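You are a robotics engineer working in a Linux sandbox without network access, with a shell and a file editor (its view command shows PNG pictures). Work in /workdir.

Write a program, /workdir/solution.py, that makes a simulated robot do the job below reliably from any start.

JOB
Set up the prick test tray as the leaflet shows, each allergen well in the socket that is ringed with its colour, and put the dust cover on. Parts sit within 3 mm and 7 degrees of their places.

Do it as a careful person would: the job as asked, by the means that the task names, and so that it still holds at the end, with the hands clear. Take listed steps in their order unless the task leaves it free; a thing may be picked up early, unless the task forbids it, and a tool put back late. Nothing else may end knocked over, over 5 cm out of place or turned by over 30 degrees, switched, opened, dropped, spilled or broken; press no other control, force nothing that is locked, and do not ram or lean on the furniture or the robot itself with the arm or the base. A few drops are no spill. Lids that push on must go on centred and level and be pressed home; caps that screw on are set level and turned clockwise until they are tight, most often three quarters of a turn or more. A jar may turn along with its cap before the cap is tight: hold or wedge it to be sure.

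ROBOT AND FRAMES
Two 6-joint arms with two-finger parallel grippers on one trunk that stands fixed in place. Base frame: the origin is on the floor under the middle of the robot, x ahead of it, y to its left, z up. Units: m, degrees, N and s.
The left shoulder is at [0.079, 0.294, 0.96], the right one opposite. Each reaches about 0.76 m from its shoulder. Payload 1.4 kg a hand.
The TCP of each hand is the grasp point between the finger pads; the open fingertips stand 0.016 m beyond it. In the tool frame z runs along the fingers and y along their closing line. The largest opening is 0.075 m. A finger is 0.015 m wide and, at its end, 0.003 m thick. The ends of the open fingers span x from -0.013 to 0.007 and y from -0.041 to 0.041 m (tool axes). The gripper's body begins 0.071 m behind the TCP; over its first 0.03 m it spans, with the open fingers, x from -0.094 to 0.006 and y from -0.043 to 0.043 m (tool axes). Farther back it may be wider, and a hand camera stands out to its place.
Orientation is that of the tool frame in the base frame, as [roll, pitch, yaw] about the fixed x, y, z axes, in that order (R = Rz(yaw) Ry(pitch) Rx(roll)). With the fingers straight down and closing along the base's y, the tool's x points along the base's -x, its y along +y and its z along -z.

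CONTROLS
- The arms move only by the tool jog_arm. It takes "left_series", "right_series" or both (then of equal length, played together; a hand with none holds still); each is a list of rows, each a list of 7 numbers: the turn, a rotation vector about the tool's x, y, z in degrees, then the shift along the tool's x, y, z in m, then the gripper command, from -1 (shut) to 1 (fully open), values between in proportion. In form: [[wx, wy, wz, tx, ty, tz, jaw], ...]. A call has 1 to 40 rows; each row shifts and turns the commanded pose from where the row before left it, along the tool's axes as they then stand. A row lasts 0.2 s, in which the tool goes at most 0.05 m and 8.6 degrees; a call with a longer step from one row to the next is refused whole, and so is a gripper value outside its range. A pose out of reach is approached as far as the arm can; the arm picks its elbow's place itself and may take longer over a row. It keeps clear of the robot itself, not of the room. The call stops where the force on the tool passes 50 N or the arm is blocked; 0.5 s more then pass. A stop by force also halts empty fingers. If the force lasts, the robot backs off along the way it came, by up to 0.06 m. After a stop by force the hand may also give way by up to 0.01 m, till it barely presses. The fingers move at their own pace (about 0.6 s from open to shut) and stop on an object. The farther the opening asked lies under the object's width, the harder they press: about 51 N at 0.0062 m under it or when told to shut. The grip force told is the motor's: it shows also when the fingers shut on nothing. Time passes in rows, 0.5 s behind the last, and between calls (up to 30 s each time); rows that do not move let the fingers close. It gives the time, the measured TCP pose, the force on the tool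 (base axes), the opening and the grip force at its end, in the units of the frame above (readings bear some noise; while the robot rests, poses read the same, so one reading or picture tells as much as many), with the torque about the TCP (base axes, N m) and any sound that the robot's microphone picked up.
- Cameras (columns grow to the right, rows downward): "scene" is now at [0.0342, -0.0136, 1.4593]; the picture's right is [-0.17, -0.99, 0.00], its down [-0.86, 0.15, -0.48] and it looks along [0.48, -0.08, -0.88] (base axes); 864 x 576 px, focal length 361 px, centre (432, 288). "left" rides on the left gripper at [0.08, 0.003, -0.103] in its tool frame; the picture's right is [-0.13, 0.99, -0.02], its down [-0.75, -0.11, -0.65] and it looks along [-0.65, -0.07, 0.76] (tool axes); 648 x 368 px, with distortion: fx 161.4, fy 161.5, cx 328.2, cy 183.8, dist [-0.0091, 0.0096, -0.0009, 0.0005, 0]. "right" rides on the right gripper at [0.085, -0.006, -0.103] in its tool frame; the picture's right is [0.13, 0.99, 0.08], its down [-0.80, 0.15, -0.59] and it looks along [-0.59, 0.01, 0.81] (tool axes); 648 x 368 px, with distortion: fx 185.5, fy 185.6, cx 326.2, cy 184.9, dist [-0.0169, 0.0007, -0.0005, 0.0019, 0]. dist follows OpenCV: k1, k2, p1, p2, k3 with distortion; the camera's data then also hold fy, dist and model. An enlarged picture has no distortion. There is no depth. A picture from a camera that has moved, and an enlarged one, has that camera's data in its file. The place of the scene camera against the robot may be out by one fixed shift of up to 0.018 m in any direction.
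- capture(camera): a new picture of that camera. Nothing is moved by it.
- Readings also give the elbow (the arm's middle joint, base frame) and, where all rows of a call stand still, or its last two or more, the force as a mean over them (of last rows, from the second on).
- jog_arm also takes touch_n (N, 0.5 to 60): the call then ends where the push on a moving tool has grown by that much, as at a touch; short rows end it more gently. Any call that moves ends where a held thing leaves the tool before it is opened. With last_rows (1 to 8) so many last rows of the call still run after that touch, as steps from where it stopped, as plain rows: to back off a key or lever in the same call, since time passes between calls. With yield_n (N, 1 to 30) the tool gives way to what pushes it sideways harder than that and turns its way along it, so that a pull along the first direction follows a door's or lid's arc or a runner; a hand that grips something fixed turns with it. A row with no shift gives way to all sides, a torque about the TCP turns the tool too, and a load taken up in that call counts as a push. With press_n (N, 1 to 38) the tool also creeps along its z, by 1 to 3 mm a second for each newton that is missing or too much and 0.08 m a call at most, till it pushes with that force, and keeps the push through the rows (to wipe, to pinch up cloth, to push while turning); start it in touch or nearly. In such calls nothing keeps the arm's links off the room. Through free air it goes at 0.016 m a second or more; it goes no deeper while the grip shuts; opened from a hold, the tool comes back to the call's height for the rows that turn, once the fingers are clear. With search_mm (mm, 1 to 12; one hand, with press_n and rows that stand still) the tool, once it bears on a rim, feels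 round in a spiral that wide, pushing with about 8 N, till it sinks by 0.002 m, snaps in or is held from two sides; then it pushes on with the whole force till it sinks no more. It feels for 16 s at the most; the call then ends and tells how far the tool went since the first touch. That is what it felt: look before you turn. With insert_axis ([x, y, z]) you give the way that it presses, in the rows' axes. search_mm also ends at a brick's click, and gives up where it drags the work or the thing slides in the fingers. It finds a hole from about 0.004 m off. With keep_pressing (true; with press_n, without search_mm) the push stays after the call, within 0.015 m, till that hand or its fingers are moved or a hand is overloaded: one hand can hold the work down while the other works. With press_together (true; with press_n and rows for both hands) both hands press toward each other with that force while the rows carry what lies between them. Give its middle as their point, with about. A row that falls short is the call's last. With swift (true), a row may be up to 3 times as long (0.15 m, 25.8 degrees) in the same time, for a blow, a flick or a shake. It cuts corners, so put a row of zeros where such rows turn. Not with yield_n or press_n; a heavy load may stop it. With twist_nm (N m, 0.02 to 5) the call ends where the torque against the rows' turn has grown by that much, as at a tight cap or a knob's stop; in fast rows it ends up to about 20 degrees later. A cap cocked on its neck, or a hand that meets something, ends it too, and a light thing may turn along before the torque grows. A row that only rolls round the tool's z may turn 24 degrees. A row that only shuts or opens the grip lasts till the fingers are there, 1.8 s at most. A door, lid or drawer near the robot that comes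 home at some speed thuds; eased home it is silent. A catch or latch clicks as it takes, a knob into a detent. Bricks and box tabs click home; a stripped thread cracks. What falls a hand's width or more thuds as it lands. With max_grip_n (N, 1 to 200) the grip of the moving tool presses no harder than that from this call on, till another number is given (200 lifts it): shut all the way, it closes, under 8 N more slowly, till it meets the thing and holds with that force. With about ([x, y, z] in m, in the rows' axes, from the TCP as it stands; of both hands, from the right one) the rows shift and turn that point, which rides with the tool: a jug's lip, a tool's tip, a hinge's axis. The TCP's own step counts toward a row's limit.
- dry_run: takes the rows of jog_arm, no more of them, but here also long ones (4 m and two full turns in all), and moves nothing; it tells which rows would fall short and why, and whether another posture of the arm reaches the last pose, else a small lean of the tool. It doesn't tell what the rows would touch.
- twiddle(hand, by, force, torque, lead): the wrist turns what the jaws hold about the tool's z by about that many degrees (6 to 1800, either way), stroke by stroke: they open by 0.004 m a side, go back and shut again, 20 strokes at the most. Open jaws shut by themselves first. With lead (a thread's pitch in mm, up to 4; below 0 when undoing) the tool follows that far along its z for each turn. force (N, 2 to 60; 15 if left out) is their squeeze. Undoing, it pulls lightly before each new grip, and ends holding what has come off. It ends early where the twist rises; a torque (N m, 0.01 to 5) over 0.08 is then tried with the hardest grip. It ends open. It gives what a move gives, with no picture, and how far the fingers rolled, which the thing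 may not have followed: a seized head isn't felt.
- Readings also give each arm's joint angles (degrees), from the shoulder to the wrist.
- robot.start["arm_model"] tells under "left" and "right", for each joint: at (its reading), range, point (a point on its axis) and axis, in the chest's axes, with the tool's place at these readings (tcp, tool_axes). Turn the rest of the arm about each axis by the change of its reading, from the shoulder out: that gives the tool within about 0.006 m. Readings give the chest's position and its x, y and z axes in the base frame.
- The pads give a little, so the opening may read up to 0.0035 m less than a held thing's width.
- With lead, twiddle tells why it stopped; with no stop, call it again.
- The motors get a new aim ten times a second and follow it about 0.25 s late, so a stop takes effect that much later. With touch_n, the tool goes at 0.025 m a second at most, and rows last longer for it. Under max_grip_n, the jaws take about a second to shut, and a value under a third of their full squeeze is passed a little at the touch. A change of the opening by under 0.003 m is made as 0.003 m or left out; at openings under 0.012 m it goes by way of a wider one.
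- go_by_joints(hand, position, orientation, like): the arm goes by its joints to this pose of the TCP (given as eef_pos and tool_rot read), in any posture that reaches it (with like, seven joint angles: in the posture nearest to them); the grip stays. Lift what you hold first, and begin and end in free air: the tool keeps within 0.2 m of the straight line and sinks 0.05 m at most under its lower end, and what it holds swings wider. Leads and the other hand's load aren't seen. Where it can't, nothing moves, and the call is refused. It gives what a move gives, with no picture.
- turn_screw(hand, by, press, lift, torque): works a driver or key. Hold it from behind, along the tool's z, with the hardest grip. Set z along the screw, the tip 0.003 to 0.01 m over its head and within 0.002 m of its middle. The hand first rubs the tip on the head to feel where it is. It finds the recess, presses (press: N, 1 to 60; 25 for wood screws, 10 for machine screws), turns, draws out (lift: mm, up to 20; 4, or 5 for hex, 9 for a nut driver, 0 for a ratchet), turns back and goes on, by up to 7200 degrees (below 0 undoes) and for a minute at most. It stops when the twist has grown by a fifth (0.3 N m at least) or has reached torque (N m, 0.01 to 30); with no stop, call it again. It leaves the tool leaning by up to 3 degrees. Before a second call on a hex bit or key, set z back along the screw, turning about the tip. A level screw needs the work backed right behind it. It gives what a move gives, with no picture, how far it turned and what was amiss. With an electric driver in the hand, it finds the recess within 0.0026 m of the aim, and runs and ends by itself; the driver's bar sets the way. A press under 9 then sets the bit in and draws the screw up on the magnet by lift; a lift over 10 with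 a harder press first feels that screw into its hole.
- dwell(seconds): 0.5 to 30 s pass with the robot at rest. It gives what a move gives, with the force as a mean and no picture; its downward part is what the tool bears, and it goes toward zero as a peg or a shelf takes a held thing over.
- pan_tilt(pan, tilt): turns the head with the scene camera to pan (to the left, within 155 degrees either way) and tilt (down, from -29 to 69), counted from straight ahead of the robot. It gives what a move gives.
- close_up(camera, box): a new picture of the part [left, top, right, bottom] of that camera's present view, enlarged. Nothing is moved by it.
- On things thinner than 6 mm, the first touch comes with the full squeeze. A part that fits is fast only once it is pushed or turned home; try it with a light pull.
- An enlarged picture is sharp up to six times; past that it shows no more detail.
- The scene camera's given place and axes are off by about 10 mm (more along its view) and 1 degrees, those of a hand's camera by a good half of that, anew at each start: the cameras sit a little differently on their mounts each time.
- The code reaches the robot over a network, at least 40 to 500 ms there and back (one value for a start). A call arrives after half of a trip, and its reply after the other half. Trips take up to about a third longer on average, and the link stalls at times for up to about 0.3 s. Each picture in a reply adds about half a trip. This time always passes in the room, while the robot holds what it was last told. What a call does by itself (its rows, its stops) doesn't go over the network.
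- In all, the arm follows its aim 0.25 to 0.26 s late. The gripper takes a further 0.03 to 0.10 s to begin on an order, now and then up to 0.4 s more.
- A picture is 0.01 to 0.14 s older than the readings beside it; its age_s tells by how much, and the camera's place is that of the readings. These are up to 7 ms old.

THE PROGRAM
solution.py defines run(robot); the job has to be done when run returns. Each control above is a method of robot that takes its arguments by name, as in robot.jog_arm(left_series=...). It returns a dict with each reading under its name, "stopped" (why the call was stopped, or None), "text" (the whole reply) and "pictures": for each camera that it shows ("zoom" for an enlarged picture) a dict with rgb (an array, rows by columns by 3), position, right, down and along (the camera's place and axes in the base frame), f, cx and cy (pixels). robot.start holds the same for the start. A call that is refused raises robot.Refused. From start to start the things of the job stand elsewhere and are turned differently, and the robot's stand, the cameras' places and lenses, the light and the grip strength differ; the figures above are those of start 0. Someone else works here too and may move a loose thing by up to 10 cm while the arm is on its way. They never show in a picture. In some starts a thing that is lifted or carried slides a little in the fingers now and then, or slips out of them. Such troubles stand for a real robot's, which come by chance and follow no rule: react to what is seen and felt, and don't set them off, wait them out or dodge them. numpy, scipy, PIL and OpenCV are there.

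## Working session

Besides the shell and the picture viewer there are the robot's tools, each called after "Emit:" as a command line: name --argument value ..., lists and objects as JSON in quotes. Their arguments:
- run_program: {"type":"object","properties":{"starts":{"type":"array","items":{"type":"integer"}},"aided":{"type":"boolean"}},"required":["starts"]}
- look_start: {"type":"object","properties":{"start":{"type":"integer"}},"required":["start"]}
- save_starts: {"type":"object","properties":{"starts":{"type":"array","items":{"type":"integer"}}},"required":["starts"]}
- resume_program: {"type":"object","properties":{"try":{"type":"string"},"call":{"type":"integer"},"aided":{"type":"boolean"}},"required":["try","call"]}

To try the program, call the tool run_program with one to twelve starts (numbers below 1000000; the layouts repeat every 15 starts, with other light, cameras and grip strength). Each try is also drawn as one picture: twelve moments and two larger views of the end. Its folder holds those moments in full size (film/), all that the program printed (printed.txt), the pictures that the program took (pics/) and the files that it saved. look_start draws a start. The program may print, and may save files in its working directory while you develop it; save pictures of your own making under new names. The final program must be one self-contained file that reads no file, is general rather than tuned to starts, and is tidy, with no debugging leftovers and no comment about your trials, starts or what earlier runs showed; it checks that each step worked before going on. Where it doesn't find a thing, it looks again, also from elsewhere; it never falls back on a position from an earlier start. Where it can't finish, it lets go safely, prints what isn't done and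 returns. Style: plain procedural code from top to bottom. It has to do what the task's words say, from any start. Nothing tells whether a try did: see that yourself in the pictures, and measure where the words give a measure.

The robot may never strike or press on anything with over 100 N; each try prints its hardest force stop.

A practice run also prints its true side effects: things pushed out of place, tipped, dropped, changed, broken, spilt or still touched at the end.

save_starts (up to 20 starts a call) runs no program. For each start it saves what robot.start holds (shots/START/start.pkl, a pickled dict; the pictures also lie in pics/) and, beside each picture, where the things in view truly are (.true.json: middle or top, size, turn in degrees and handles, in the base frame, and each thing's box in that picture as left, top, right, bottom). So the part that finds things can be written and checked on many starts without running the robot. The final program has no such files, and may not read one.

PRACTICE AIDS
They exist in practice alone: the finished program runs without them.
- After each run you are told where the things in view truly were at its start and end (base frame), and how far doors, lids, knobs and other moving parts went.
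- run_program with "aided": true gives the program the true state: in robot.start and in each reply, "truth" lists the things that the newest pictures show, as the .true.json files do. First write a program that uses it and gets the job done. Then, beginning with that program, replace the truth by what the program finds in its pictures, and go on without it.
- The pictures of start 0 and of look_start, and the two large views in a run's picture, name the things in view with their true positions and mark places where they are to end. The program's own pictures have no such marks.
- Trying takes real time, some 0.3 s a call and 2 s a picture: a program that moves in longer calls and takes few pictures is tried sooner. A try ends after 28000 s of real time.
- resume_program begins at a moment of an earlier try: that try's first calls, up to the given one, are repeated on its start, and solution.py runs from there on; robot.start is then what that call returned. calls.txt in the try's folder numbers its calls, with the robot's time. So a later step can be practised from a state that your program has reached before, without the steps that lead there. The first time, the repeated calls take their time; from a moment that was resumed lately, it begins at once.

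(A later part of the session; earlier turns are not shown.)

```bash
cd /workdir; cat src/30_vision.py src/40_kinematics.py src/42_room.py src/44_motion.py
```

```text
# ---------------------------------------------------------------- fitting shapes to pictures

def camera_pose(pic):
    u, _, vt = np.linalg.svd(np.array([pic["right"], pic["down"], pic["along"]]).T)
    return pose(u @ vt, pic["position"])


def make_view(pic, eye, balance=1.0):
    """A white-balanced picture together with the pose from which it is believed to be taken."""
    rgb = cv2.GaussianBlur(pic["rgb"].astype(np.float32), (0, 0), 0.8) * np.float32(balance)
    return dict(rgb=rgb, eye=eye, f=pic["f"], centre=np.array([pic["cx"], pic["cy"]]) - 0.5)


def project(view, pts):
    local = apply(inv(view["eye"]), pts)
    return view["f"] * local[..., :2] / np.maximum(local[..., 2:], 0.01) + view["centre"]


def rays(view, uv):
    flat = (np.asarray(uv) - view["centre"]) / view["f"]
    return np.concatenate([flat, np.ones_like(flat[..., :1])], -1) @ view["eye"][:3, :3].T


def on_level(view, uv, height):
    way = rays(view, uv)
    return view["eye"][:3, 3] + way * (height - view["eye"][2, 3]) / way[..., 2:]


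def pixel_size(view, point):
    return max(apply(inv(view["eye"]), point)[2], 0.03) / view["f"]


def sample(image, uv):
    uv = np.asarray(uv, np.float32)
    grid = uv if uv.ndim == 3 else uv[:, None]
    out = cv2.remap(image, grid[..., 0], grid[..., 1], cv2.INTER_LINEAR, borderMode=cv2.BORDER_REPLICATE)
    return out if uv.ndim == 3 else out[:, 0]


def inside(view, uv, border=3):
    return ((uv > border) & (uv < np.array(view["rgb"].shape[1::-1]) - 1 - border)).all(-1)


def outline(view, part, place, blockers):
    """The part's visible edge samples: points, pixels, outward normals in the picture, hues."""
    pts, tangents, outward, hues = visible_edges(part, place, view["eye"][:3, 3], blockers)
    uv = project(view, pts)
    normals = unit(project(view, pts + 1e-5 * tangents) - uv)[:, ::-1] * [-1, 1]
    normals[((project(view, pts + 1e-5 * outward) - uv) * normals).sum(1) < 0] *= -1
    keep = inside(view, uv)
    return pts[keep], uv[keep], normals[keep], hues[keep]


def find_edges(view, uv, normals, hues, reach):
    """For each sample, the distance in pixels to the likeliest edge along its normal, and its strength."""
    step = max(0.5, reach / 16)
    steps = np.arange(-reach - step, reach + 1.5 * step, step)
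    line = uv[:, None] + steps[:, None] * normals[:, None]
    across, along = normals[:, None], normals[:, None, ::-1] * [-1, 1]
    inner, outer = (sum(sample(view["rgb"], line + side * across + k * along) for k in (-1.5, 0, 1.5)) / 3
                    for side in (-0.8, 0.8))
    level = (inner + outer).mean(1, keepdims=True) / 2 + 25
    strength = np.linalg.norm((outer - inner) / level, axis=2)
    slant = np.linalg.norm((sample(view["rgb"], line + 1.6 * along) - sample(view["rgb"], line - 1.6 * along))
                           / level, axis=2) / 2
    coloured = np.linalg.norm(hues, axis=1, keepdims=True) > 0.3
    match = (hue_of(sample(view["rgb"], line - 2.5 * across)) * unit(hues)[:, None]).sum(2)
    worth = np.maximum(strength - slant, 0) * np.where(coloured, np.clip(1.6 * match, 0.15, 1), 1)
    peak = (strength[:, 1:-1] >= strength[:, :-2]) & (strength[:, 1:-1] > strength[:, 2:])
    worth = worth[:, 1:-1] * peak
    best = np.argmax(np.sqrt(worth) * np.exp(-0.7 * (steps[1:-1] / reach) ** 2), 1)
    row = np.arange(len(uv))
    a, b, c = (strength[row, best + k] for k in range(3))
    return steps[best + 1] + step * np.clip((a - c) / (2 * (a - 2 * b + c) - 1e-9), -1, 1), worth[row, best]


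def edge_planes(view, part, place, blockers, reach):
    """Each edge sample should lie in the plane through the eye and the edge found for it.

    Rows: point, plane normal, plane offset, tolerance, weight."""
    pts, uv, normals, hues = outline(view, part, place, blockers)
    if len(pts) == 0:
        return np.zeros((0, 9))
    size = pixel_size(view, pts.mean(0))
    found, worth = find_edges(view, uv, normals, hues, max(reach / size, 2.0))
    uv = uv + found[:, None] * normals
    planes = unit(np.cross(rays(view, uv), rays(view, uv + normals[:, ::-1] * [-1, 1])))
    tolerance = np.full(len(pts), np.hypot(0.45 * size, 0.15 * MM))
    return np.c_[pts, planes, planes @ view["eye"][:3, 3], tolerance, np.clip((worth - 0.008) / 0.03, 0, 1)]


def refine(views, part, place, blockers, slack, axes=np.eye(3), prior=None, reach=2.5 * MM):
    """Pulls the pose onto the edges in the views. Gives the pose and the share of its edges that are met.

    slack: how far the pose may be from the prior, in degrees about and millimetres along the given axes."""
    prior = place if prior is None else prior
    stiff = np.kron(np.eye(2), axes.T) / np.r_[np.radians(slack[:3]), np.array(slack[3:]) * MM][:, None]
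    stiff = 6 * stiff.T @ stiff
    for share in (1, 0.8, 0.5, 0.4, 0.4):
        rows = np.vstack([edge_planes(view, part, place, blockers, max(reach * share, MM)) for view in views])
        if len(rows) < 12:
            return place, 0.0
        local, planes, (height, tolerance, weight) = apply(inv(place), rows[:, :3]), rows[:, 3:6], rows[:, 6:].T
        for width in (4, 3, 2, 1.5, 1.5):
            pts = apply(place, local)
            miss = ((pts * planes).sum(1) - height) / tolerance
            slope = np.c_[np.cross(pts - place[:3, 3], planes), planes] / tolerance[:, None]
            trust = weight / (1 + (miss / max(1.5, width * share * 1.5)) ** 2) ** 2
            place = nudged(place, np.linalg.solve((slope.T * trust) @ slope + stiff,
                                                  -(slope.T * trust) @ miss + stiff @ offset(place, prior)))
    return place, float((weight * np.exp(-(miss / 2.5) ** 2)).sum() / (len(rows) + 8))


def features(rgb):
    """Edge direction (as a doubled angle, so without sign) and hue at each pixel."""
    level = np.log(rgb + 25)
    gx, gy = (cv2.Sobel(level, cv2.CV_32F, *order) / 8 for order in ((1, 0), (0, 1)))
    doubled = np.stack([(gx * gx - gy * gy).sum(2), 2 * (gx * gy).sum(2)], -1)
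    doubled /= (gx * gx + gy * gy).sum(2)[..., None] + 0.0008
    return np.dstack([cv2.GaussianBlur(doubled, (0, 0), 0.8), hue_of(rgb)]).astype(np.float32)


def stencil(uv, normals, hues):
    """The features that edge samples expect, as a small picture, with the pixel of its top left corner."""
    corner = np.floor(uv.min(0)).astype(int) - 3
    out = np.zeros((*(np.ceil(uv.max(0)).astype(int) + 4 - corner)[::-1], 4), np.float32)
    x, y = np.round(uv - corner).astype(int).T
    np.add.at(out[..., :2], (y, x), np.c_[normals[:, 0] ** 2 - normals[:, 1] ** 2, 2 * normals.prod(1)])
    x, y = np.round(uv - 1.5 * normals - corner).astype(int).T
    np.add.at(out[..., 2:], (y, x), 0.6 * hues)
    return out / (len(uv) + 20), corner


def slide(view, part, guesses, blockers, reach, grain=1.0 * MM, peaks=1):
    """Slides the outline of each guessed pose over the picture. Gives the best places of each, best first."""
    size = pixel_size(view, guesses[0][:3, 3])
    zoom = min(1.0, size / grain)
    field = features(cv2.resize(view["rgb"], None, fx=zoom, fy=zoom, interpolation=cv2.INTER_AREA))
    span = int(reach / size * zoom) + 1
    field = np.pad(field, ((span + 6, span + 6), (span + 6, span + 6), (0, 0)))
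    found = []
    for guess in guesses:
        pts, uv, normals, hues = outline(view, part, guess, blockers)
        if len(pts) < 12:
            continue
        shape, (x, y) = stencil((uv + 0.5) * zoom - 0.5 + 6, normals, hues)
        window = field[y:y + shape.shape[0] + 2 * span, x:x + shape.shape[1] + 2 * span]
        scores = cv2.matchTemplate(window, shape, cv2.TM_CCORR)
        tops = np.argwhere(scores == cv2.dilate(scores, np.ones((9, 9))))
        for top in tops[np.argsort(-scores[tuple(tops.T)])[:peaks]]:
            step = view["eye"][:3, :2] @ (top[::-1] - span) / zoom * pixel_size(view, pts.mean(0))
            found.append((scores[tuple(top)], shift(*step) @ guess))
    return [place for _, place in sorted(found, key=lambda item: -item[0])]


def locate(views, part, guesses, blockers, reach, slack, axes=np.eye(3), tries=3, grain=1.0 * MM):
    """The best fit near any of the guessed poses, and its share of edges met."""
    starts = slide(views[0], part, guesses, blockers, reach, grain)[:tries]
    fits = [refine(views, part, start, blockers, slack, axes, reach=2.5 * grain) for start in starts]
    return max(fits, key=lambda fit: fit[1], default=(guesses[0], 0.0))


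# ---------------------------------------------------------------- arm kinematics

SIDES = dict(left=1, right=-1)
SHOULDER = np.array([0.06, 0.3, 0.0])
# For each joint: its axis, and the link that follows it.
CHAIN = [(2, (0.02, 0, 0)), (1, (0, 0, 0.264)), (1, (-0.06, 0, 0.245)), (1, (0, 0, 0.074)),
         (0, (0, 0, 0)), (2, (0.044, 0, 0.1665))]
JOINT_RANGE = np.radians([(-100, 100), (-40, 110), (16, 160), (-88, 88), (-80, 80), (-118, 118)])


def tool_pose(yaw, lean, pos=(0, 0, 0)):
    """Fingers down, leaned forward about their closing line and then turned about the vertical."""
    return shift(*pos) @ spin(yaw) @ spin(180 - lean, (0, 1, 0))


def link_frames(arm, joints):
    """The pose at the end of each link, the tool's last; joints may hold many postures."""
    frames = [shift(*arm["base"])]
    for (axis, link), angle in zip(CHAIN, np.moveaxis(joints, -1, 0)):
        a, b = (axis + 1) % 3, (axis + 2) % 3
        step = np.tile(np.eye(4), np.shape(angle) + (1, 1))
        step[..., a, a] = step[..., b, b] = np.cos(angle)
        step[..., b, a], step[..., a, b] = np.sin(angle), -np.sin(angle)
        frames.append(frames[-1] @ step @ shift(*link))
    return frames[1:]


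def joints_for(arm, tool):
    """The elbow-up posture for each tool pose; out of reach, the elbow comes out straight."""
    rot = tool[..., :3, :3]
    wrist = tool[..., :3, 3] - rot @ CHAIN[5][1] - arm["base"]
    azimuth = np.arctan2(wrist[..., 1], wrist[..., 0])
    cos, sin = np.cos(azimuth)[..., None], np.sin(azimuth)[..., None]
    out, side = cos * rot[..., 0, :] + sin * rot[..., 1, :], cos * rot[..., 1, :] - sin * rot[..., 0, :]
    pitch = np.arctan2(out[..., 2], rot[..., 2, 2]) % (2 * np.pi)
    upper, (set_back, _, length), hand = CHAIN[1][1][2], CHAIN[2][1], CHAIN[3][1][2]
    fore = np.hypot(set_back, length)
    r = np.hypot(wrist[..., 0], wrist[..., 1]) - CHAIN[0][1][0] - hand * np.sin(pitch)
    z = wrist[..., 2] - hand * np.cos(pitch)
    bend = np.arccos(np.clip((r * r + z * z - upper ** 2 - fore ** 2) / (2 * upper * fore), -1, 1))
    shoulder = np.arctan2(r, z) - np.arctan2(fore * np.sin(bend), upper + fore * np.cos(bend))
    elbow = bend - np.arctan2(set_back, length)
    return np.stack([azimuth, shoulder, elbow, pitch - shoulder - elbow,
                     -np.arcsin(np.clip(side[..., 2], -1, 1)), np.arctan2(side[..., 0], side[..., 1])], -1)


def joint_margin(joints):
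    """Degrees left to the nearest end of a joint's range."""
    return np.degrees(np.minimum(joints - JOINT_RANGE[:, 0], JOINT_RANGE[:, 1] - joints).min(-1))


# ---------------------------------------------------------------- room for the hand

# Cross sections in the tool frame: z, x from and to, y from and to. A finger's y counts from its pad.
FINGER = np.array([(16, -3.5, 7, 0, 3), (-12, -28, 7, 0, 8), (-39, -55, 7, 0, 19), (-50, -94, 7, 0, 23),
                   (-62, -94, 7, 0, 25)])
PALM = np.array([(-62, -96, 7, -45, 45), (-88, -96, 7, -45, 45), (-100, -75, -13, -31, 31),
                 (-200, -75, -13, -31, 31)])
STAND = (-0.1, 0, 0.255, 0.5, 0, 0.92)
MAP_CORNER, MAP_CELL, MAP_SHAPE = np.array([-0.05, -0.75]), 1.5 * MM, (660, 1000)
MARGINS = np.array([0, 1.5, 3, 4.5, 7.5, 12, 18, 27]) * MM


def hand_pieces(arm, gap):
    """The hand as convex pieces, each given by its two end sections, in millimetres; the camera comes last."""
    finger = FINGER + np.array([0, 0, 0, 1, 1]) * gap / MM / 2
    x, y, z = apply(arm["eye"], (0, 0, -12 * MM)) / MM
    camera = np.array([(z + dz, x - 13, x + 13, y - 12, y + 12) for dz in (13, -13)])
    return [ends for body in (finger, finger * (1, 1, 1, -1, -1), PALM, camera) for ends in zip(body, body[1:])]


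def hand_solids(arm, gap, tool):
    """The pieces of the hand that can hide things from its camera."""
    corners = [[(x, y, s[0]) for s in ends for x in s[1:3] for y in s[3:]] for ends in hand_pieces(arm, gap)[:-1]]
    return [placed(planes_of(np.array(c) * MM), tool) for c in corners]


def hand_points(arm, gap):
    pts = []
    for a, b in hand_pieces(arm, gap):
        spacing = np.interp(a[0], (-100, -62, -12, 16), (22, 14, 11, 5))
        for z, x0, x1, y0, y1 in np.linspace(a, b, int((a[0] - b[0]) / spacing) + 2):
            xs, ys = (np.linspace(p, q, int(abs(q - p) / spacing) + 2) for p, q in ((x0, x1), (y0, y1)))
            pts += [(x, y, z) for x in xs for y in (y0, y1)] + [(x, y, z) for x in (x0, x1) for y in ys]
    return np.unique(np.round(pts, 2), axis=0) * MM


def surface_points(part):
    return np.vstack([part["edges"][::3, :3], *part["corners"]])


def map_cells(pts):
    return np.clip(((pts[..., :2] - MAP_CORNER) / MAP_CELL + 0.5).astype(np.int32), 0, np.array(MAP_SHAPE) - 1)


def height_map(cell, parts, blanket=0.0):
    """For each margin, how high a point must be to keep it from bench, leaflet, stand and the given parts.

    blanket: the height to be kept free over the whole bench, for things not yet known."""
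    mat = cell["mat"]
    grid = np.dstack(np.indices(MAP_SHAPE)) * MAP_CELL + MAP_CORNER - mat["pose"][:2, 3]
    back, left = np.moveaxis(grid @ mat["pose"][:2, :2] / mat["mm"], -1, 0)
    leaflet = np.clip(1.8 * (back - np.where(left < 270, cell["leaflet"], 250)) * mat["mm"], 0, 0.35)
    height = (mat["pose"][2, 3] - MAT_THICKNESS + np.maximum(leaflet, blanket)).astype(np.float32)
    blocks = [apply(part["pose"], corners) for part in [mat, *parts] for corners in part["corners"]]
    for corners in blocks + [block_corners(*STAND)]:
        hull = cv2.convexHull(np.ascontiguousarray(map_cells(corners)[:, ::-1], np.int32))
        height = np.maximum(height, cv2.fillConvexPoly(np.zeros_like(height), hull, corners[:, 2].max()))
    layers = [height]
    for growth in np.diff(MARGINS):
        width = 2 * round(growth / MAP_CELL) + 1
        layers.append(cv2.dilate(layers[-1], cv2.getStructuringElement(cv2.MORPH_ELLIPSE, (width, width))) + growth)
    return np.dstack(layers).astype(np.float32)


def swept(poses, pts):
    """The points as they lie at each of the poses."""
    return pts @ np.swapaxes(poses[..., :3, :3], -1, -2) + poses[..., None, :3, 3]


def lacking_height(heights, pts):
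    """For each set of points and each margin, how far the set would have to rise to keep that margin."""
    cells = map_cells(pts)
    return (heights[cells[..., 0], cells[..., 1]] - pts[..., 2:].astype(np.float32)).max(-2)


def clearance(heights, pts):
    """How many of the margins each set of points keeps; none where it touches something."""
    return (lacking_height(heights, pts) < 0).sum(-1)


# ---------------------------------------------------------------- moving an arm

FULL_GAP = 0.075
# Expected size of each error of an arm: joint zeros, sag per N m, play, the camera's turn and shift.
ERROR_SIZES = np.r_[np.radians([0.7, 1, 1, 4, 3, 3]), np.radians([0, 0.1, 0.15, 0.7, 0.7, 0.7]),
                    np.radians([0.2] * 6), np.radians([0.6] * 3), [3 * MM] * 3]
PLAY_TRAVEL = np.radians(0.3)


def make_arm(start, side):
    arm = dict(side=side, base=SHOULDER * (1, SIDES[side], 1) + start["chest position"], jaw=1.0, held=None,
               errors=np.zeros(len(ERROR_SIZES)), play=np.zeros(6), lag=np.zeros(6), parked=False, balance=1.0)
    take_readings(arm, start)
    mount = inv(arm["read"]) @ camera_pose(start["pictures"][side])
    return dict(arm, aim=arm["read"], mount=mount, eye=mount)


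def take_readings(arm, reply):
    side = arm["side"]
    rot = Rotation.from_euler("xyz", reply[side + "_tool_rot"], degrees=True).as_matrix()
    arm["read"], arm["gap"] = pose(rot, reply[side + "_eef_pos"]), reply[side + "_finger_gap"]
    arm["joints"] = joints_for(arm, arm["read"])


def gravity_loads(arm, joints):
    """Roughly the torque with which the arm's own weight turns each joint."""
    frames = link_frames(arm, joints)
    ends = [t[..., :3, 3] for t in frames]
    weights = [(12, (ends[0] + ends[1]) / 2), (8, (ends[1] + ends[2]) / 2), (4.5, ends[3]), (3.5, ends[4]),
               (6, ends[5] + frames[5][..., :3, :3] @ (-0.035, 0, -0.1))]
    loads = np.zeros_like(joints)
    for k in range(1, 6):
        torque = sum(np.cross(middle - ends[k - 1], -weight * UP) for weight, middle in weights[k - 1:])
        loads[..., k] = (torque * frames[k][..., :3, CHAIN[k][0]]).sum(-1)
    return loads


def camera_at(arm, joints, loads, play, errors):
    """Where the hand's camera truly is when the motors read these joint angles."""
    bent = joints + errors[:6] + errors[6:12] * loads + errors[12:18] * play
    return link_frames(arm, bent)[-1] @ nudged(arm["mount"], errors[18:])


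def true_tool(arm, joints=None):
    """Where the fingers truly are at these readings, or now."""
    joints = arm["joints"] if joints is None else joints
    return camera_at(arm, joints, gravity_loads(arm, joints), arm["play"], arm["errors"]) @ inv(arm["eye"])


def reading_for(arm, tool, rounds=3):
    """The pose that the motors read when the fingers truly have this one."""
    read = tool
    for _ in range(rounds):
        joints = joints_for(arm, read)
        read = tool @ np.linalg.inv(true_tool(arm, joints)) @ link_frames(arm, joints)[-1]
    return read


def drive(cell, arm, aims, step=0.035, **options):
    """Leads the commanded pose through the aims, and checks that nothing stopped the hand or left it."""
    rows = []
    for aim in aims:
        way = offset(arm["aim"], aim)
        count = int(max(np.linalg.norm(way[3:]) / step, np.degrees(np.linalg.norm(way[:3])) / 7.5)) + 1
        line = [nudged(arm["aim"], way * k / count) for k in range(count + 1)]
        moves = [inv(a) @ b for a, b in zip(line, line[1:])]
        rows += [[float(v) for v in (*np.degrees(turn_vec(m)), *m[:3, 3], arm["jaw"])] for m in moves]
        turned = joints_for(arm, aim) - joints_for(arm, arm["aim"])
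        arm.update(aim=aim, play=np.clip(arm["play"] - turned / PLAY_TRAVEL, -1, 1), parked=False)
    for first in range(0, len(rows), 40):
        reply = cell["robot"].jog_arm(**{arm["side"] + "_series": rows[first:first + 40]}, **options)
        take_readings(arm, reply)
        dropped = arm["held"] and arm["gap"] < arm["width"] / 2
        if dropped or reply["stopped"] or "press_n" in options:
            arm.update(aim=arm["read"], lag=np.zeros(6))
        if dropped:
            arm["held"] = None
            raise Mishap("it slipped out of the fingers")
        if reply["stopped"] and "press_n" not in options:
            raise Mishap(f"the hand was stopped: {reply['stopped']}")


def set_gap(cell, arm, gap, **options):
    arm["jaw"] = float(np.clip(2 * gap / FULL_GAP - 1, -1, 1))
    drive(cell, arm, [arm["aim"]] * 2, **options)


def carried_points(arm):
    pts = hand_points(arm, arm["gap"])
    return np.vstack([pts, apply(arm["hold"], surface_points(arm["held"]))]) if arm["held"] else pts


def travel(cell, arm, goal, heights):
    """Takes the hand straight up, over everything on the way, and to rest above the goal."""
    arm.update(aim=arm["read"], lag=np.zeros(6))
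    end = joints_for(arm, reading_for(arm, goal))
    count = int(np.abs(np.degrees(end - arm["joints"]) / (1, 1.5, 2, 3, 3, 3)).max()) + 2
    joints = np.linspace(arm["joints"], end, count)
    tools, reads = true_tool(arm, joints), link_frames(arm, joints)[-1]
    lacking = lacking_height(heights, swept(tools, carried_points(arm)))
    level = reads[:, 2, 3] + np.clip(np.minimum(lacking[:, -2], lacking[:, -4] + 0.05), 0, 0.2)
    reads[:, 2, 3] = np.minimum(np.maximum.accumulate(level), np.maximum.accumulate(level[::-1])[::-1])
    drive(cell, arm, [reads[0], *reads[::3], reads[-1]])


def park(cell, arm):
    """Puts the hand out of the other arm's way and out of the scene camera's view."""
    place = tool_pose(0, 0, (0.27, 0.42 * SIDES[arm["side"]], 1.0))
    if not arm["parked"]:
        if "mat" in cell:
            travel(cell, arm, place, height_map(cell, [], 0.11))
        take_readings(arm, cell["robot"].go_by_joints(hand=arm["side"], position=place[:3, 3].tolist(),
                                                      orientation=[180, 0, 180]))
        arm.update(aim=place, parked=True)
```

```bash
cd /workdir; cat src/50_survey.py src/60_calibrate.py
```

```text
# ---------------------------------------------------------------- finding things with the scene camera

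WORK_AREA = np.array([(0.13, -0.55), (0.78, 0.6)])
BENCH_GUESS = 0.77
LYING, END_OVER_END = spin(90, (0, 1, 0)), spin(180, (1, 0, 0))
# The ways in which a thing can rest: its tilt, its height over the floor, the turn after which it looks alike.
RESTS = dict(well=[(np.eye(4), 19, 1), (LYING, 10, 180)], plate=[(np.eye(4), 17.9, 180)],
             applicator=[(np.eye(4), 26, 180), (spin(90, (1, 0, 0)), 4.8, 360)],
             cover=[(np.eye(4), 0, 180)])
# How to search for it: yaw step, tile and grain in millimetres, finds to examine, slack of their fit.
SEARCH = dict(well=(15, 80, 0.9, 70, [0.2, 0.2, 10, 5, 5, 0.2]), applicator=(12, 160, 1.2, 12, [3, 3, 10, 5, 5, 0.5]),
              plate=(3, 300, 2.2, 3, [3, 3, 5, 10, 10, 5]), cover=(4, 110, 2.5, 4, [0.1, 0.1, 5, 10, 10, 0.1]))


def enlarged(cell, camera, eye, pts):
    """A close-up of the points, from a camera that is believed to have the pose eye."""
    lens = cell["lenses"][camera]
    size = np.array(lens["rgb"].shape[1::-1])
    local = apply(inv(eye), pts)
    flat = local[:, :2] / np.maximum(local[:, 2:], 0.02)
    flat *= 1 + lens.get("dist", [0])[0] * np.minimum((flat * flat).sum(1, keepdims=True), 3)
    uv = np.clip(flat * lens["f"] + (lens["cx"], lens["cy"]), 0, size)
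    half = size / 2 * np.clip((np.ptp(uv, axis=0) / size).max(), 1 / 6, 1)
    middle = np.clip((uv.min(0) + uv.max(0)) / 2, half, size - half)
    box = [int(v) for v in np.round(np.r_[middle - half, middle + half])]
    return cell["robot"].close_up(camera=camera, box=box)["pictures"]["zoom"]


def from_above(views, area, height, grain):
    """The views of one camera joined into the picture that it would take looking straight down."""
    place = views[0]["eye"][:3, 3]
    size = tuple(int(v) for v in (area[1] - area[0])[::-1] / grain)
    out = dict(eye=pose([(0, -1, 0), (-1, 0, 0), (0, 0, -1)], place), f=(place[2] - height) / grain,
               centre=(area[1] - place[:2])[::-1] / grain)
    square = np.c_[area.mean(0) + spokes(4)[:, :2] * 0.1, np.full(4, height)]
    total = np.full((*size[::-1], 4), 1e-3, np.float32)
    for view in views:
        warp = cv2.getPerspectiveTransform(*(project(v, square).astype(np.float32) for v in (view, out)))
        fade = np.outer(*(np.bartlett(n) for n in view["rgb"].shape[:2])).astype(np.float32)[..., None] ** 2 * 1e4
        total += cv2.warpPerspective(np.dstack([view["rgb"] * fade, fade]), warp, size)
    return dict(out, rgb=total[..., :3] / total[..., 3:])


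def ring_points(radius, count=12):
    return np.array([spokes(count) * radius + (x, y, 0) for x, y in SOCKETS])


def spot_tray(view):
    """Looks for two rows of five coloured rings on a grey block. Gives a score, the size and the pose."""
    grain = 2 * MM
    flat = from_above([view], WORK_AREA, BENCH_GUESS, grain)
    tint = chroma(flat["rgb"])
    vivid = np.minimum(np.linalg.norm(tint - cv2.GaussianBlur(tint, (0, 0), 15 * MM / grain), axis=2), 0.5)
    grid = np.dstack(np.meshgrid(*[np.arange(56, -57, -1) * grain / MM] * 2, indexing="ij"))
    found = []
    for yaw, size in itertools.product(range(-45, 46, 3), np.arange(0.84, 1.1, 0.04)):
        x, y = np.moveaxis(np.abs(grid @ spin(yaw)[:2, :2]) / size, -1, 0)
        block = (x < 46) & (y < 90)
        ring = np.exp(-((np.hypot(x - 20, (y + 18) % 36 - 18) - 13.5) / 2.5) ** 2)
        pattern = ((ring - ring[block].mean()) * block / ring[block].sum()).astype(np.float32)
        _, score, _, corner = cv2.minMaxLoc(cv2.matchTemplate(vivid, pattern, cv2.TM_CCORR))
        found.append((score, size, shift(*on_level(flat, np.add(corner, 56), BENCH_GUESS)) @ spin(yaw)))
    return max(found, key=lambda item: item[0])


def white_balance(view, tray, place):
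    """The gains that make the top of the tray a neutral light grey."""
    spots = np.array([(x, y, 0) for x in (-42, 0, 42) for y in (-54, -18, 18, 54)]) * tray["mm"]
    return 190 / np.maximum(np.median(sample(view["rgb"], project(view, apply(place, spots))), axis=0), 20)


def colour_distance(rgb, reference):
    """How unlike two colours are; shade counts less than hue."""
    a, b = chroma(rgb), chroma(reference)
    vivid = np.minimum(np.linalg.norm(a, axis=-1), np.linalg.norm(b, axis=-1))
    shade = np.log((np.mean(rgb, axis=-1) + 15) / (np.mean(reference, axis=-1) + 15))
    return np.hypot(np.linalg.norm(a - b, axis=-1) / (1 + vivid), 0.35 * shade)


def ring_colours(view, tray):
    """The name of each socket's colour, with the colour as seen, in the order of the sockets."""
    seen = np.median(sample(view["rgb"], project(view, apply(tray["pose"], ring_points(14.2) * tray["mm"]))), axis=1)
    unlike = colour_distance(seen[:, None], 1.3 * np.array(list(WELL_COLOURS.values()))[None])
    return {list(WELL_COLOURS)[k]: rgb for k, rgb in zip(linear_sum_assignment(unlike ** 2)[1], seen)}


def floor_under(cell, point):
    """The height of the mat or of the bench at this place."""
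    mat = cell["mat"]
    on_mat = (np.abs(apply(inv(mat["pose"]), point)[:2]) < np.array(BLOCKS["mat"][0][2:4]) * mat["mm"]).all()
    return mat["pose"][2, 3] - (0 if on_mat else MAT_THICKNESS)


def at_height(view, place, height):
    """The pose moved along its line of sight to this height."""
    return pose(place[:3, :3], on_level(view, project(view, place[:3, 3]), height))


def scan(view, part, turns, height, area, blockers, tile, grain, count):
    """The likeliest distinct places of the part in an area of the picture from above, a few poses for each."""
    xs, ys = (np.linspace(low, high, 2 * int((high - low) / tile) + 3)[1::2] for low, high in area.T)
    guesses = [shift(x, y, height) @ t for x in xs for y in ys for t in turns]
    groups = []
    for place in slide(view, part, guesses, [], 0.55 * tile, grain, 3)[:40 * count]:
        near = [group for group in groups if np.linalg.norm((group[0] - place)[:2, 3]) < 17 * MM]
        if near:
            near[0].append(place)
        elif len(groups) < count and not hidden(view["eye"][:3, 3], place[None, :3, 3] + 12 * MM * UP, blockers, 0)[0]:
            groups.append([place])
    return [group[:3] for group in groups]


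def well_colour(view, part, place, blockers):
    """The colour of a well's wall beside its label, and how evenly the wall shows it."""
    wall = np.vstack([spokes(16) * 9.5 + UP * z for z in (-14, -10, 9, 12, 15, 17.5)]) * part["mm"]
    eye = apply(inv(place), view["eye"][:3, 3])
    facing = (unit(wall * (1, 1, 0)) @ unit(eye * (1, 1, 0)) > 0.5) | (wall[:, 2] > 17 * part["mm"]) & (eye[2] > 0)
    pts = apply(place, wall[facing])
    pts = pts[~hidden(view["eye"][:3, 3], pts, blockers, 0)]
    if len(pts) < 6:
        return np.array(GREY, float), 0.0
    seen = sample(view["rgb"], project(view, pts))
    colour = np.median(seen, axis=0)
    return colour, float((colour_distance(seen, colour) < 0.22).mean())


def candidates(cell, view, kind, area, blockers):
    """Where in the area something of this shape rests: pose, score and colour of each find, best first."""
    part = make_part(kind, cell["scale"], None)
    yaw_step, tile, grain, count, slack = SEARCH[kind]
    turns = [spin(yaw) @ tilt for tilt, _, span in RESTS[kind] for yaw in np.arange(0, span, yaw_step)]
    found = []
    for group in scan(view, part, turns, cell["mat"]["pose"][2, 3] + RESTS[kind][0][1] * MM, area, blockers,
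                      tile * MM, grain * MM, count):
        fits = []
        if kind == "well":
            group += [pose(pos=group[0][:3, 3])] + [place @ END_OVER_END for place in group if tilt_of(place) > 45]
        for place in group:
            height = floor_under(cell, place[:3, 3]) + RESTS[kind][int(tilt_of(place) > 45)][1] * part["mm"]
            fits.append(judged(view, part, at_height(view, place, height), blockers, slack, 2.5 * grain * MM))
        found.append(max(fits, key=lambda fit: fit[1]))
    return sorted(found, key=lambda fit: -fit[1])


def judged(view, part, place, blockers, slack, reach=2.5 * MM):
    place, score = refine([view], part, place, blockers, slack, reach=reach)
    colour, even = well_colour(view, part, place, blockers) if part["kind"] == "well" else (None, 1)
    return place, score * (0.5 + even / 2), colour


def likeness(cell, part, fit):
    """How well a find passes for this very part. The more light falls on a well, the more it looks like its ring."""
    _, score, colour = fit
    if colour is None:
        return score
    shades = np.linspace(WELL_COLOURS[part["colour"]], cell["tray"]["colour"][part["colour"]], 5)
    return score + 0.1 - colour_distance(colour, shades).min()


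def known_parts(cell, *without):
    return [p for p in [cell["tray"], cell["rack"], *cell["obstacles"], *cell["parts"]]
            if p["pose"] is not None and all(p is not other for other in without)]


def area_round(pts, border):
    return np.array([pts[:, :2].min(0) - border, pts[:, :2].max(0) + border])


def overview(cell, area):
    """Parks the arms and joins close-ups of the area into one picture from above."""
    for arm in cell["arms"].values():
        park(cell, arm)
    height, counts = cell["mat"]["pose"][2, 3], np.ceil((area[1] - area[0]) / (0.32, 0.31)).astype(int)
    half = (area[1] - area[0]) / counts / 2
    tiles = [block_corners(*area[0] + half * (2 * np.array(k) + 1), *half, height, height + 0.04)
             for k in np.ndindex(*counts)]
    views = [make_view(enlarged(cell, "scene", cell["eye"], tile), cell["eye"], cell["balance"]) for tile in tiles]
    return from_above(views, area + [(0, -0.02), (0.04, 0.02)], height, 0.6 * MM)


def leaflet_foot(view, mat):
    """How far behind the mat's middle the leaflet rises from the bench: the first long edge beyond the mat."""
    back, left = np.meshgrid(np.arange(178, 225, 0.5), np.arange(-150, 180, 5), indexing="ij")
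    bench = np.dstack([back * mat["mm"], left * mat["mm"], np.full_like(back, -MAT_THICKNESS)])
    light = np.log(sample(view["rgb"], project(view, apply(mat["pose"], bench))).sum(2) + 1)
    steps = np.abs(np.median(light[2:] - light[:-2], axis=1))
    return back[1 + np.argmax(np.r_[steps, 1] > 0.025), 0]


def scene_blockers(cell, *without):
    """What can hide a part from the scene camera: the other parts, the robot's stand and the leaflet."""
    leaflet = apply(cell["mat"]["pose"], block_corners(cell["leaflet"] + 208, -215, 200, 485, -10, 55) * cell["mat"]["mm"])
    return solids_of(known_parts(cell, *without), opaque=True) + [planes_of(block_corners(*STAND)), planes_of(leaflet)]


def survey(cell, border=0.08):
    """Checks that each part is where it was last seen, and searches on and round the mat for those that are not."""
    area = area_round(corners_of(cell["mat"]), border)
    view = overview(cell, area)
    for fixture in (cell["mat"], cell["rack"]):
        place, score = locate([view], fixture, [fixture["pose"]], scene_blockers(cell, fixture), 0.008,
                              [0.01, 0.01, 1, 5, 5, 0.01])
        fixture["pose"] = place if score > 0.5 else fixture["pose"]
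    cell["leaflet"] = leaflet_foot(view, cell["mat"])
    lost = [p for p in cell["parts"] if p["pose"] is None or not p["seated"]
            and likeness(cell, p, judged(view, p, p["pose"], scene_blockers(cell, p), SEARCH[p["kind"]][-1])) < 0.6]
    for part in lost:
        part["pose"] = None
    for kind in ("plate", "cover", "applicator", "well"):
        wanted = [p for p in lost if p["kind"] == kind]
        if wanted:
            taken = [p["pose"] for p in known_parts(cell) if p["kind"] == kind]
            finds = [f for f in candidates(cell, view, kind, area, scene_blockers(cell))
                     if all(np.linalg.norm((f[0] - t)[:3, 3]) > 10 * MM for t in taken)]
            worth = np.array([[likeness(cell, part, find) for find in finds] for part in wanted])
            worth -= [0.15 * sum(np.linalg.norm((f[0] - t)[:3, 3]) < 0.01 for t in cell["false_finds"]) for f in finds]
            for i, k in zip(*linear_sum_assignment(-worth)):
                if worth[i, k] > 0.3:
                    wanted[i].update(pose=finds[k][0], doubtful=tilt_of(finds[k][0]) > 20)


# ---------------------------------------------------------------- measuring the arms' errors

FINGERTIP = np.array([6.4, 38.9, 15.5]) * MM


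def hand_view(cell, arm, pts, border):
    """A close-up from the hand's camera of the points and a border round them."""
    eye = true_tool(arm) @ arm["eye"]
    around = np.vstack([pts + way * border for way in spokes(8) @ eye[:3, :3].T])
    return make_view(enlarged(cell, arm["side"], eye, around), eye, arm["balance"])


def corners_of(part, place=None):
    return apply(part["pose"] if place is None else place, np.vstack(part["corners"]))


def sees(arm, tools, pts):
    """From which tool poses the points are in the hand camera's picture and clear of the fingers."""
    seen = swept(np.linalg.inv(tools @ arm["eye"]), pts)
    across, down = np.moveaxis(seen[..., :2] / np.maximum(seen[..., 2:], 0.01), -1, 0)
    clear = (down < -0.05) | (np.abs(across) > 0.5 + down)
    return ((np.abs(across) < 1.3) & (np.abs(down) < 0.8)).all(1) & (clear.mean(1) > 0.85)


def viewpoints(cell, arm, heights, count):
    """Tool poses high over the mat, as unlike as can be, from which the hand's camera sees the whole tray."""
    tray, mat, rng = cell["tray"], cell["mat"], np.random.default_rng(0)
    draws = rng.uniform((-130, -20, -0.2, -0.28, 0.13), (130, 45, 0.14, 0.28, 0.2), (5000, 5))
    tools = np.array([mat["pose"] @ tool_pose(yaw, lean, pos) for yaw, lean, *pos in draws])
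    tools = tools[joint_margin(joints_for(arm, tools)) > 14]
    away = (tools @ arm["eye"])[:, :3, 3] - tray["pose"][:3, 3]
    good = sees(arm, tools, corners_of(tray)) & (unit(away)[:, 2] > 0.6)
    good[good] = clearance(heights, swept(tools[good], hand_points(arm, FULL_GAP))) == len(MARGINS)
    tools, joints = tools[good], joints_for(arm, tools[good]) * (2, 1.5, 1, 1, 1.5, 0.7)
    middles = (np.linalg.inv(tools @ arm["eye"]) @ tray["pose"])[:, :3, 3]
    chosen = [np.argmin(np.linalg.norm(middles - (0, -0.09, 0.22), axis=1))]
    while len(chosen) < count:
        chosen.append(np.argmax(np.linalg.norm(joints[:, None] - joints[chosen], axis=2).min(1)))
    tour = [chosen.pop(0)]
    while chosen:
        tour.append(chosen.pop(np.argmin(np.linalg.norm(joints[chosen] - joints[tour[-1]], axis=1))))
    return tools[tour]


def sight_tray(cell, arm, rough):
    """The tray's pose as the hand's camera sees it, or None. With rough, it may be far from where it is expected."""
    tray = cell["tray"]
    view = hand_view(cell, arm, corners_of(tray), 0.05 if rough else 0.02)
    way = unit(tray["pose"][:3, 3] - view["eye"][:3, 3])
    steps = range(-3, 4) if rough else range(-1, 2)
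    guesses = [shift(*way * depth * 0.011) @ tray["pose"] @ spin(yaw * 2.5) for depth in steps for yaw in steps]
    blockers = hand_solids(arm, arm["gap"], true_tool(arm))
    place, score = locate([view], tray, guesses, blockers, 0.07 if rough else 0.03, [8, 8, 8, 30, 30, 30],
                          tries=4, grain=2 * MM)
    place, score = refine([view], tray, place, blockers, [8, 8, 8, 30, 30, 30])
    if score < 0.5:
        return None
    if rough:
        arm["balance"] = arm["balance"] * white_balance(view, tray, place)
    seen = inv(view["eye"]) @ place
    return dict(joints=arm["joints"], loads=gravity_loads(arm, arm["joints"]), play=arm["play"],
                seen=pose(seen[:3, :3], seen[:3, 3] / tray["mm"]))


def fit_errors(cell, sightings):
    """Finds the arms' errors, the tray's place and the kit's size that make all sightings agree."""
    tray = cell["tray"]
    data = [(cell["arms"][side], *(np.array([s[key] for s in seen]) for key in ("joints", "loads", "play", "seen")))
            for side, seen in sightings.items() if seen]

    def misfit(x):
        out = [x[5:], (x[:5] - cell["first_guess"]) / (0.015, 0.015, 0.015, 1.0, 0.025)]
        for (arm, joints, loads, play, seen), errors in zip(data, x[5:].reshape(len(data), -1) * ERROR_SIZES):
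            seen = seen.copy()
            seen[:, :3, 3] *= x[4] * MM
            miss = inv(shift(*x[:3]) @ spin(x[3])) @ camera_at(arm, joints, loads, play, errors) @ seen
            out += [miss[:, :3, 3].ravel() / MM, np.degrees(turn_vec(miss)).ravel() / 0.25]
        return np.concatenate(out)

    x = np.concatenate([cell["first_guess"]] + [np.zeros(len(ERROR_SIZES))] * len(data))
    x = least_squares(misfit, x, x_scale="jac").x
    for (arm, *_), errors in zip(data, x[5:].reshape(len(data), -1) * ERROR_SIZES):
        arm["errors"] = errors
    set_tray(cell, x[4], shift(*x[:3]) @ spin(x[3]), tray["colour"])


def set_tray(cell, scale, place, colours):
    cell["scale"], cell["tray"] = scale, make_part("tray", scale, place, colours)
    cell["mat"] = make_part("mat", scale, place @ shift(*np.array([-60, -15, -22.3]) * scale * MM))
    cell["rack"] = make_part("rack", scale, place @ shift(*np.array([-60, -155, 3.7]) * scale * MM))


def find_tray(cell):
    robot = cell["robot"]
    for pan, tilt in ((0, 60), (20, 55), (-20, 55)):
        robot.pan_tilt(pan=pan, tilt=tilt)
        pic = robot.capture(camera="scene")["pictures"]["scene"]
        eye = camera_pose(pic)
        _, scale, place = spot_tray(make_view(pic, eye))
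        tray = make_part("tray", scale, place)
        pic = enlarged(cell, "scene", eye, corners_of(tray))
        place, score = locate([make_view(pic, eye)], tray, [place @ spin(a) for a in (0, -2, 2)], [], 0.04,
                              [1, 1, 3, 20, 20, 30], grain=1.5 * MM)
        if score > 0.5:
            tray["pose"], cell["balance"] = place, white_balance(make_view(pic, eye), tray, place)
            colours = ring_colours(make_view(pic, eye, cell["balance"]), tray)
            ratio = (eye[2, 3] - BENCH_GUESS) / (eye[2, 3] - place[2, 3])
            middle, yaw = eye[:3, 3] + (place[:3, 3] - eye[:3, 3]) * ratio, heading(place[:, 0])
            set_tray(cell, scale * ratio, shift(*middle) @ spin(yaw), colours)
            cell.update(eye=eye, first_guess=np.r_[middle, yaw, scale * ratio])
            return
    raise RuntimeError("the tray was not found")


def fingertip_shift(arm, pics):
    """How far the open fingertips lie from where the camera's data put them; None if the pictures don't tell.

    The pictures have different backgrounds, so what is dark in all of them is finger."""
    view = make_view(pics[0], arm["mount"])
    light = cv2.GaussianBlur(np.max([p["rgb"].max(2) / np.percentile(p["rgb"], 85) for p in pics], axis=0), (0, 0), 1)
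    tips, ways = FINGERTIP * [(1, 1, 1), (1, -1, 1)], []
    for tip in tips:
        ahead = unit(np.cross(tip - arm["mount"][:3, 3], (0, -1, 0)))
        along, across = np.meshgrid(np.arange(12, -20, -0.1), np.arange(-14, 14, 0.1), indexing="ij")
        pts = tip + (along[..., None] * ahead + across[..., None] * (0, 1, 0)) * MM
        patch = sample(light, project(view, pts))
        dark = (patch < np.percentile(patch, (4, 60)).mean()).astype(np.uint8)
        _, labels, stats, _ = cv2.connectedComponentsWithStats(cv2.morphologyEx(dark, cv2.MORPH_OPEN, np.ones((7, 7))))
        if len(stats) < 2:
            return None
        finger = labels == 1 + np.argmax(stats[1:, cv2.CC_STAT_AREA])
        end = finger & (along > along[finger].max() - 1.5)
        if along[end].max() > 11 or np.ptp(across[end]) > 6:
            return None
        ways.append(unit(pts[end].mean(0) - arm["mount"][:3, 3]))
    ranges = np.linalg.lstsq(np.c_[ways[0], -ways[1]], tips[0] - tips[1], rcond=None)[0]
    return arm["mount"][:3, 3] + ranges @ ways / 2 - tips.mean(0)


def place_scene_camera(cell, pic):
    """Corrects the scene camera's pose by the tray, whose place the arms have measured."""
    tray, view = cell["tray"], make_view(pic, cell["eye"], cell["balance"])
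    eye, (*middle, yaw, scale) = view["eye"][:3, 3], cell["first_guess"]
    guess = shift(*eye + (middle - eye) * cell["scale"] / scale) @ spin(yaw)
    place, _ = refine([view], tray, guess, [], [3, 3, 3, 20, 20, 20], reach=4 * MM)
    cell["eye"] = tray["pose"] @ inv(place) @ view["eye"]


def calibrate(cell):
    """Measures the errors of both arms and all cameras by looking at the tray from many sides."""
    tray_pic = enlarged(cell, "scene", cell["eye"], corners_of(cell["tray"]))
    sightings = {side: [] for side in SIDES}
    for side, arm in cell["arms"].items():
        heights, pics, shifts = height_map(cell, [], 0.105), [], []
        for tool in viewpoints(cell, arm, heights, 9):
            travel(cell, arm, tool, heights)
            sighting = sight_tray(cell, arm, len(sightings[side]) < 3)
            if sighting:
                sightings[side].append(sighting)
                fit_errors(cell, sightings)
            if len(shifts) < 2 or np.linalg.norm(shifts[-1] - shifts[-2]) > 0.7 * MM:
                pics.append(enlarged(cell, side, arm["mount"], block_corners(0.007, 0, 0.012, 0.052, 0, 0.016)))
                found = fingertip_shift(arm, pics)
                shifts += [] if found is None else [found]
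        if len(sightings[side]) < 5 or not shifts:
            raise RuntimeError(f"the {side} arm could not be measured")
        arm["eye"] = shift(*-shifts[-1]) @ arm["mount"]
        park(cell, arm)
    place_scene_camera(cell, tray_pic)
```

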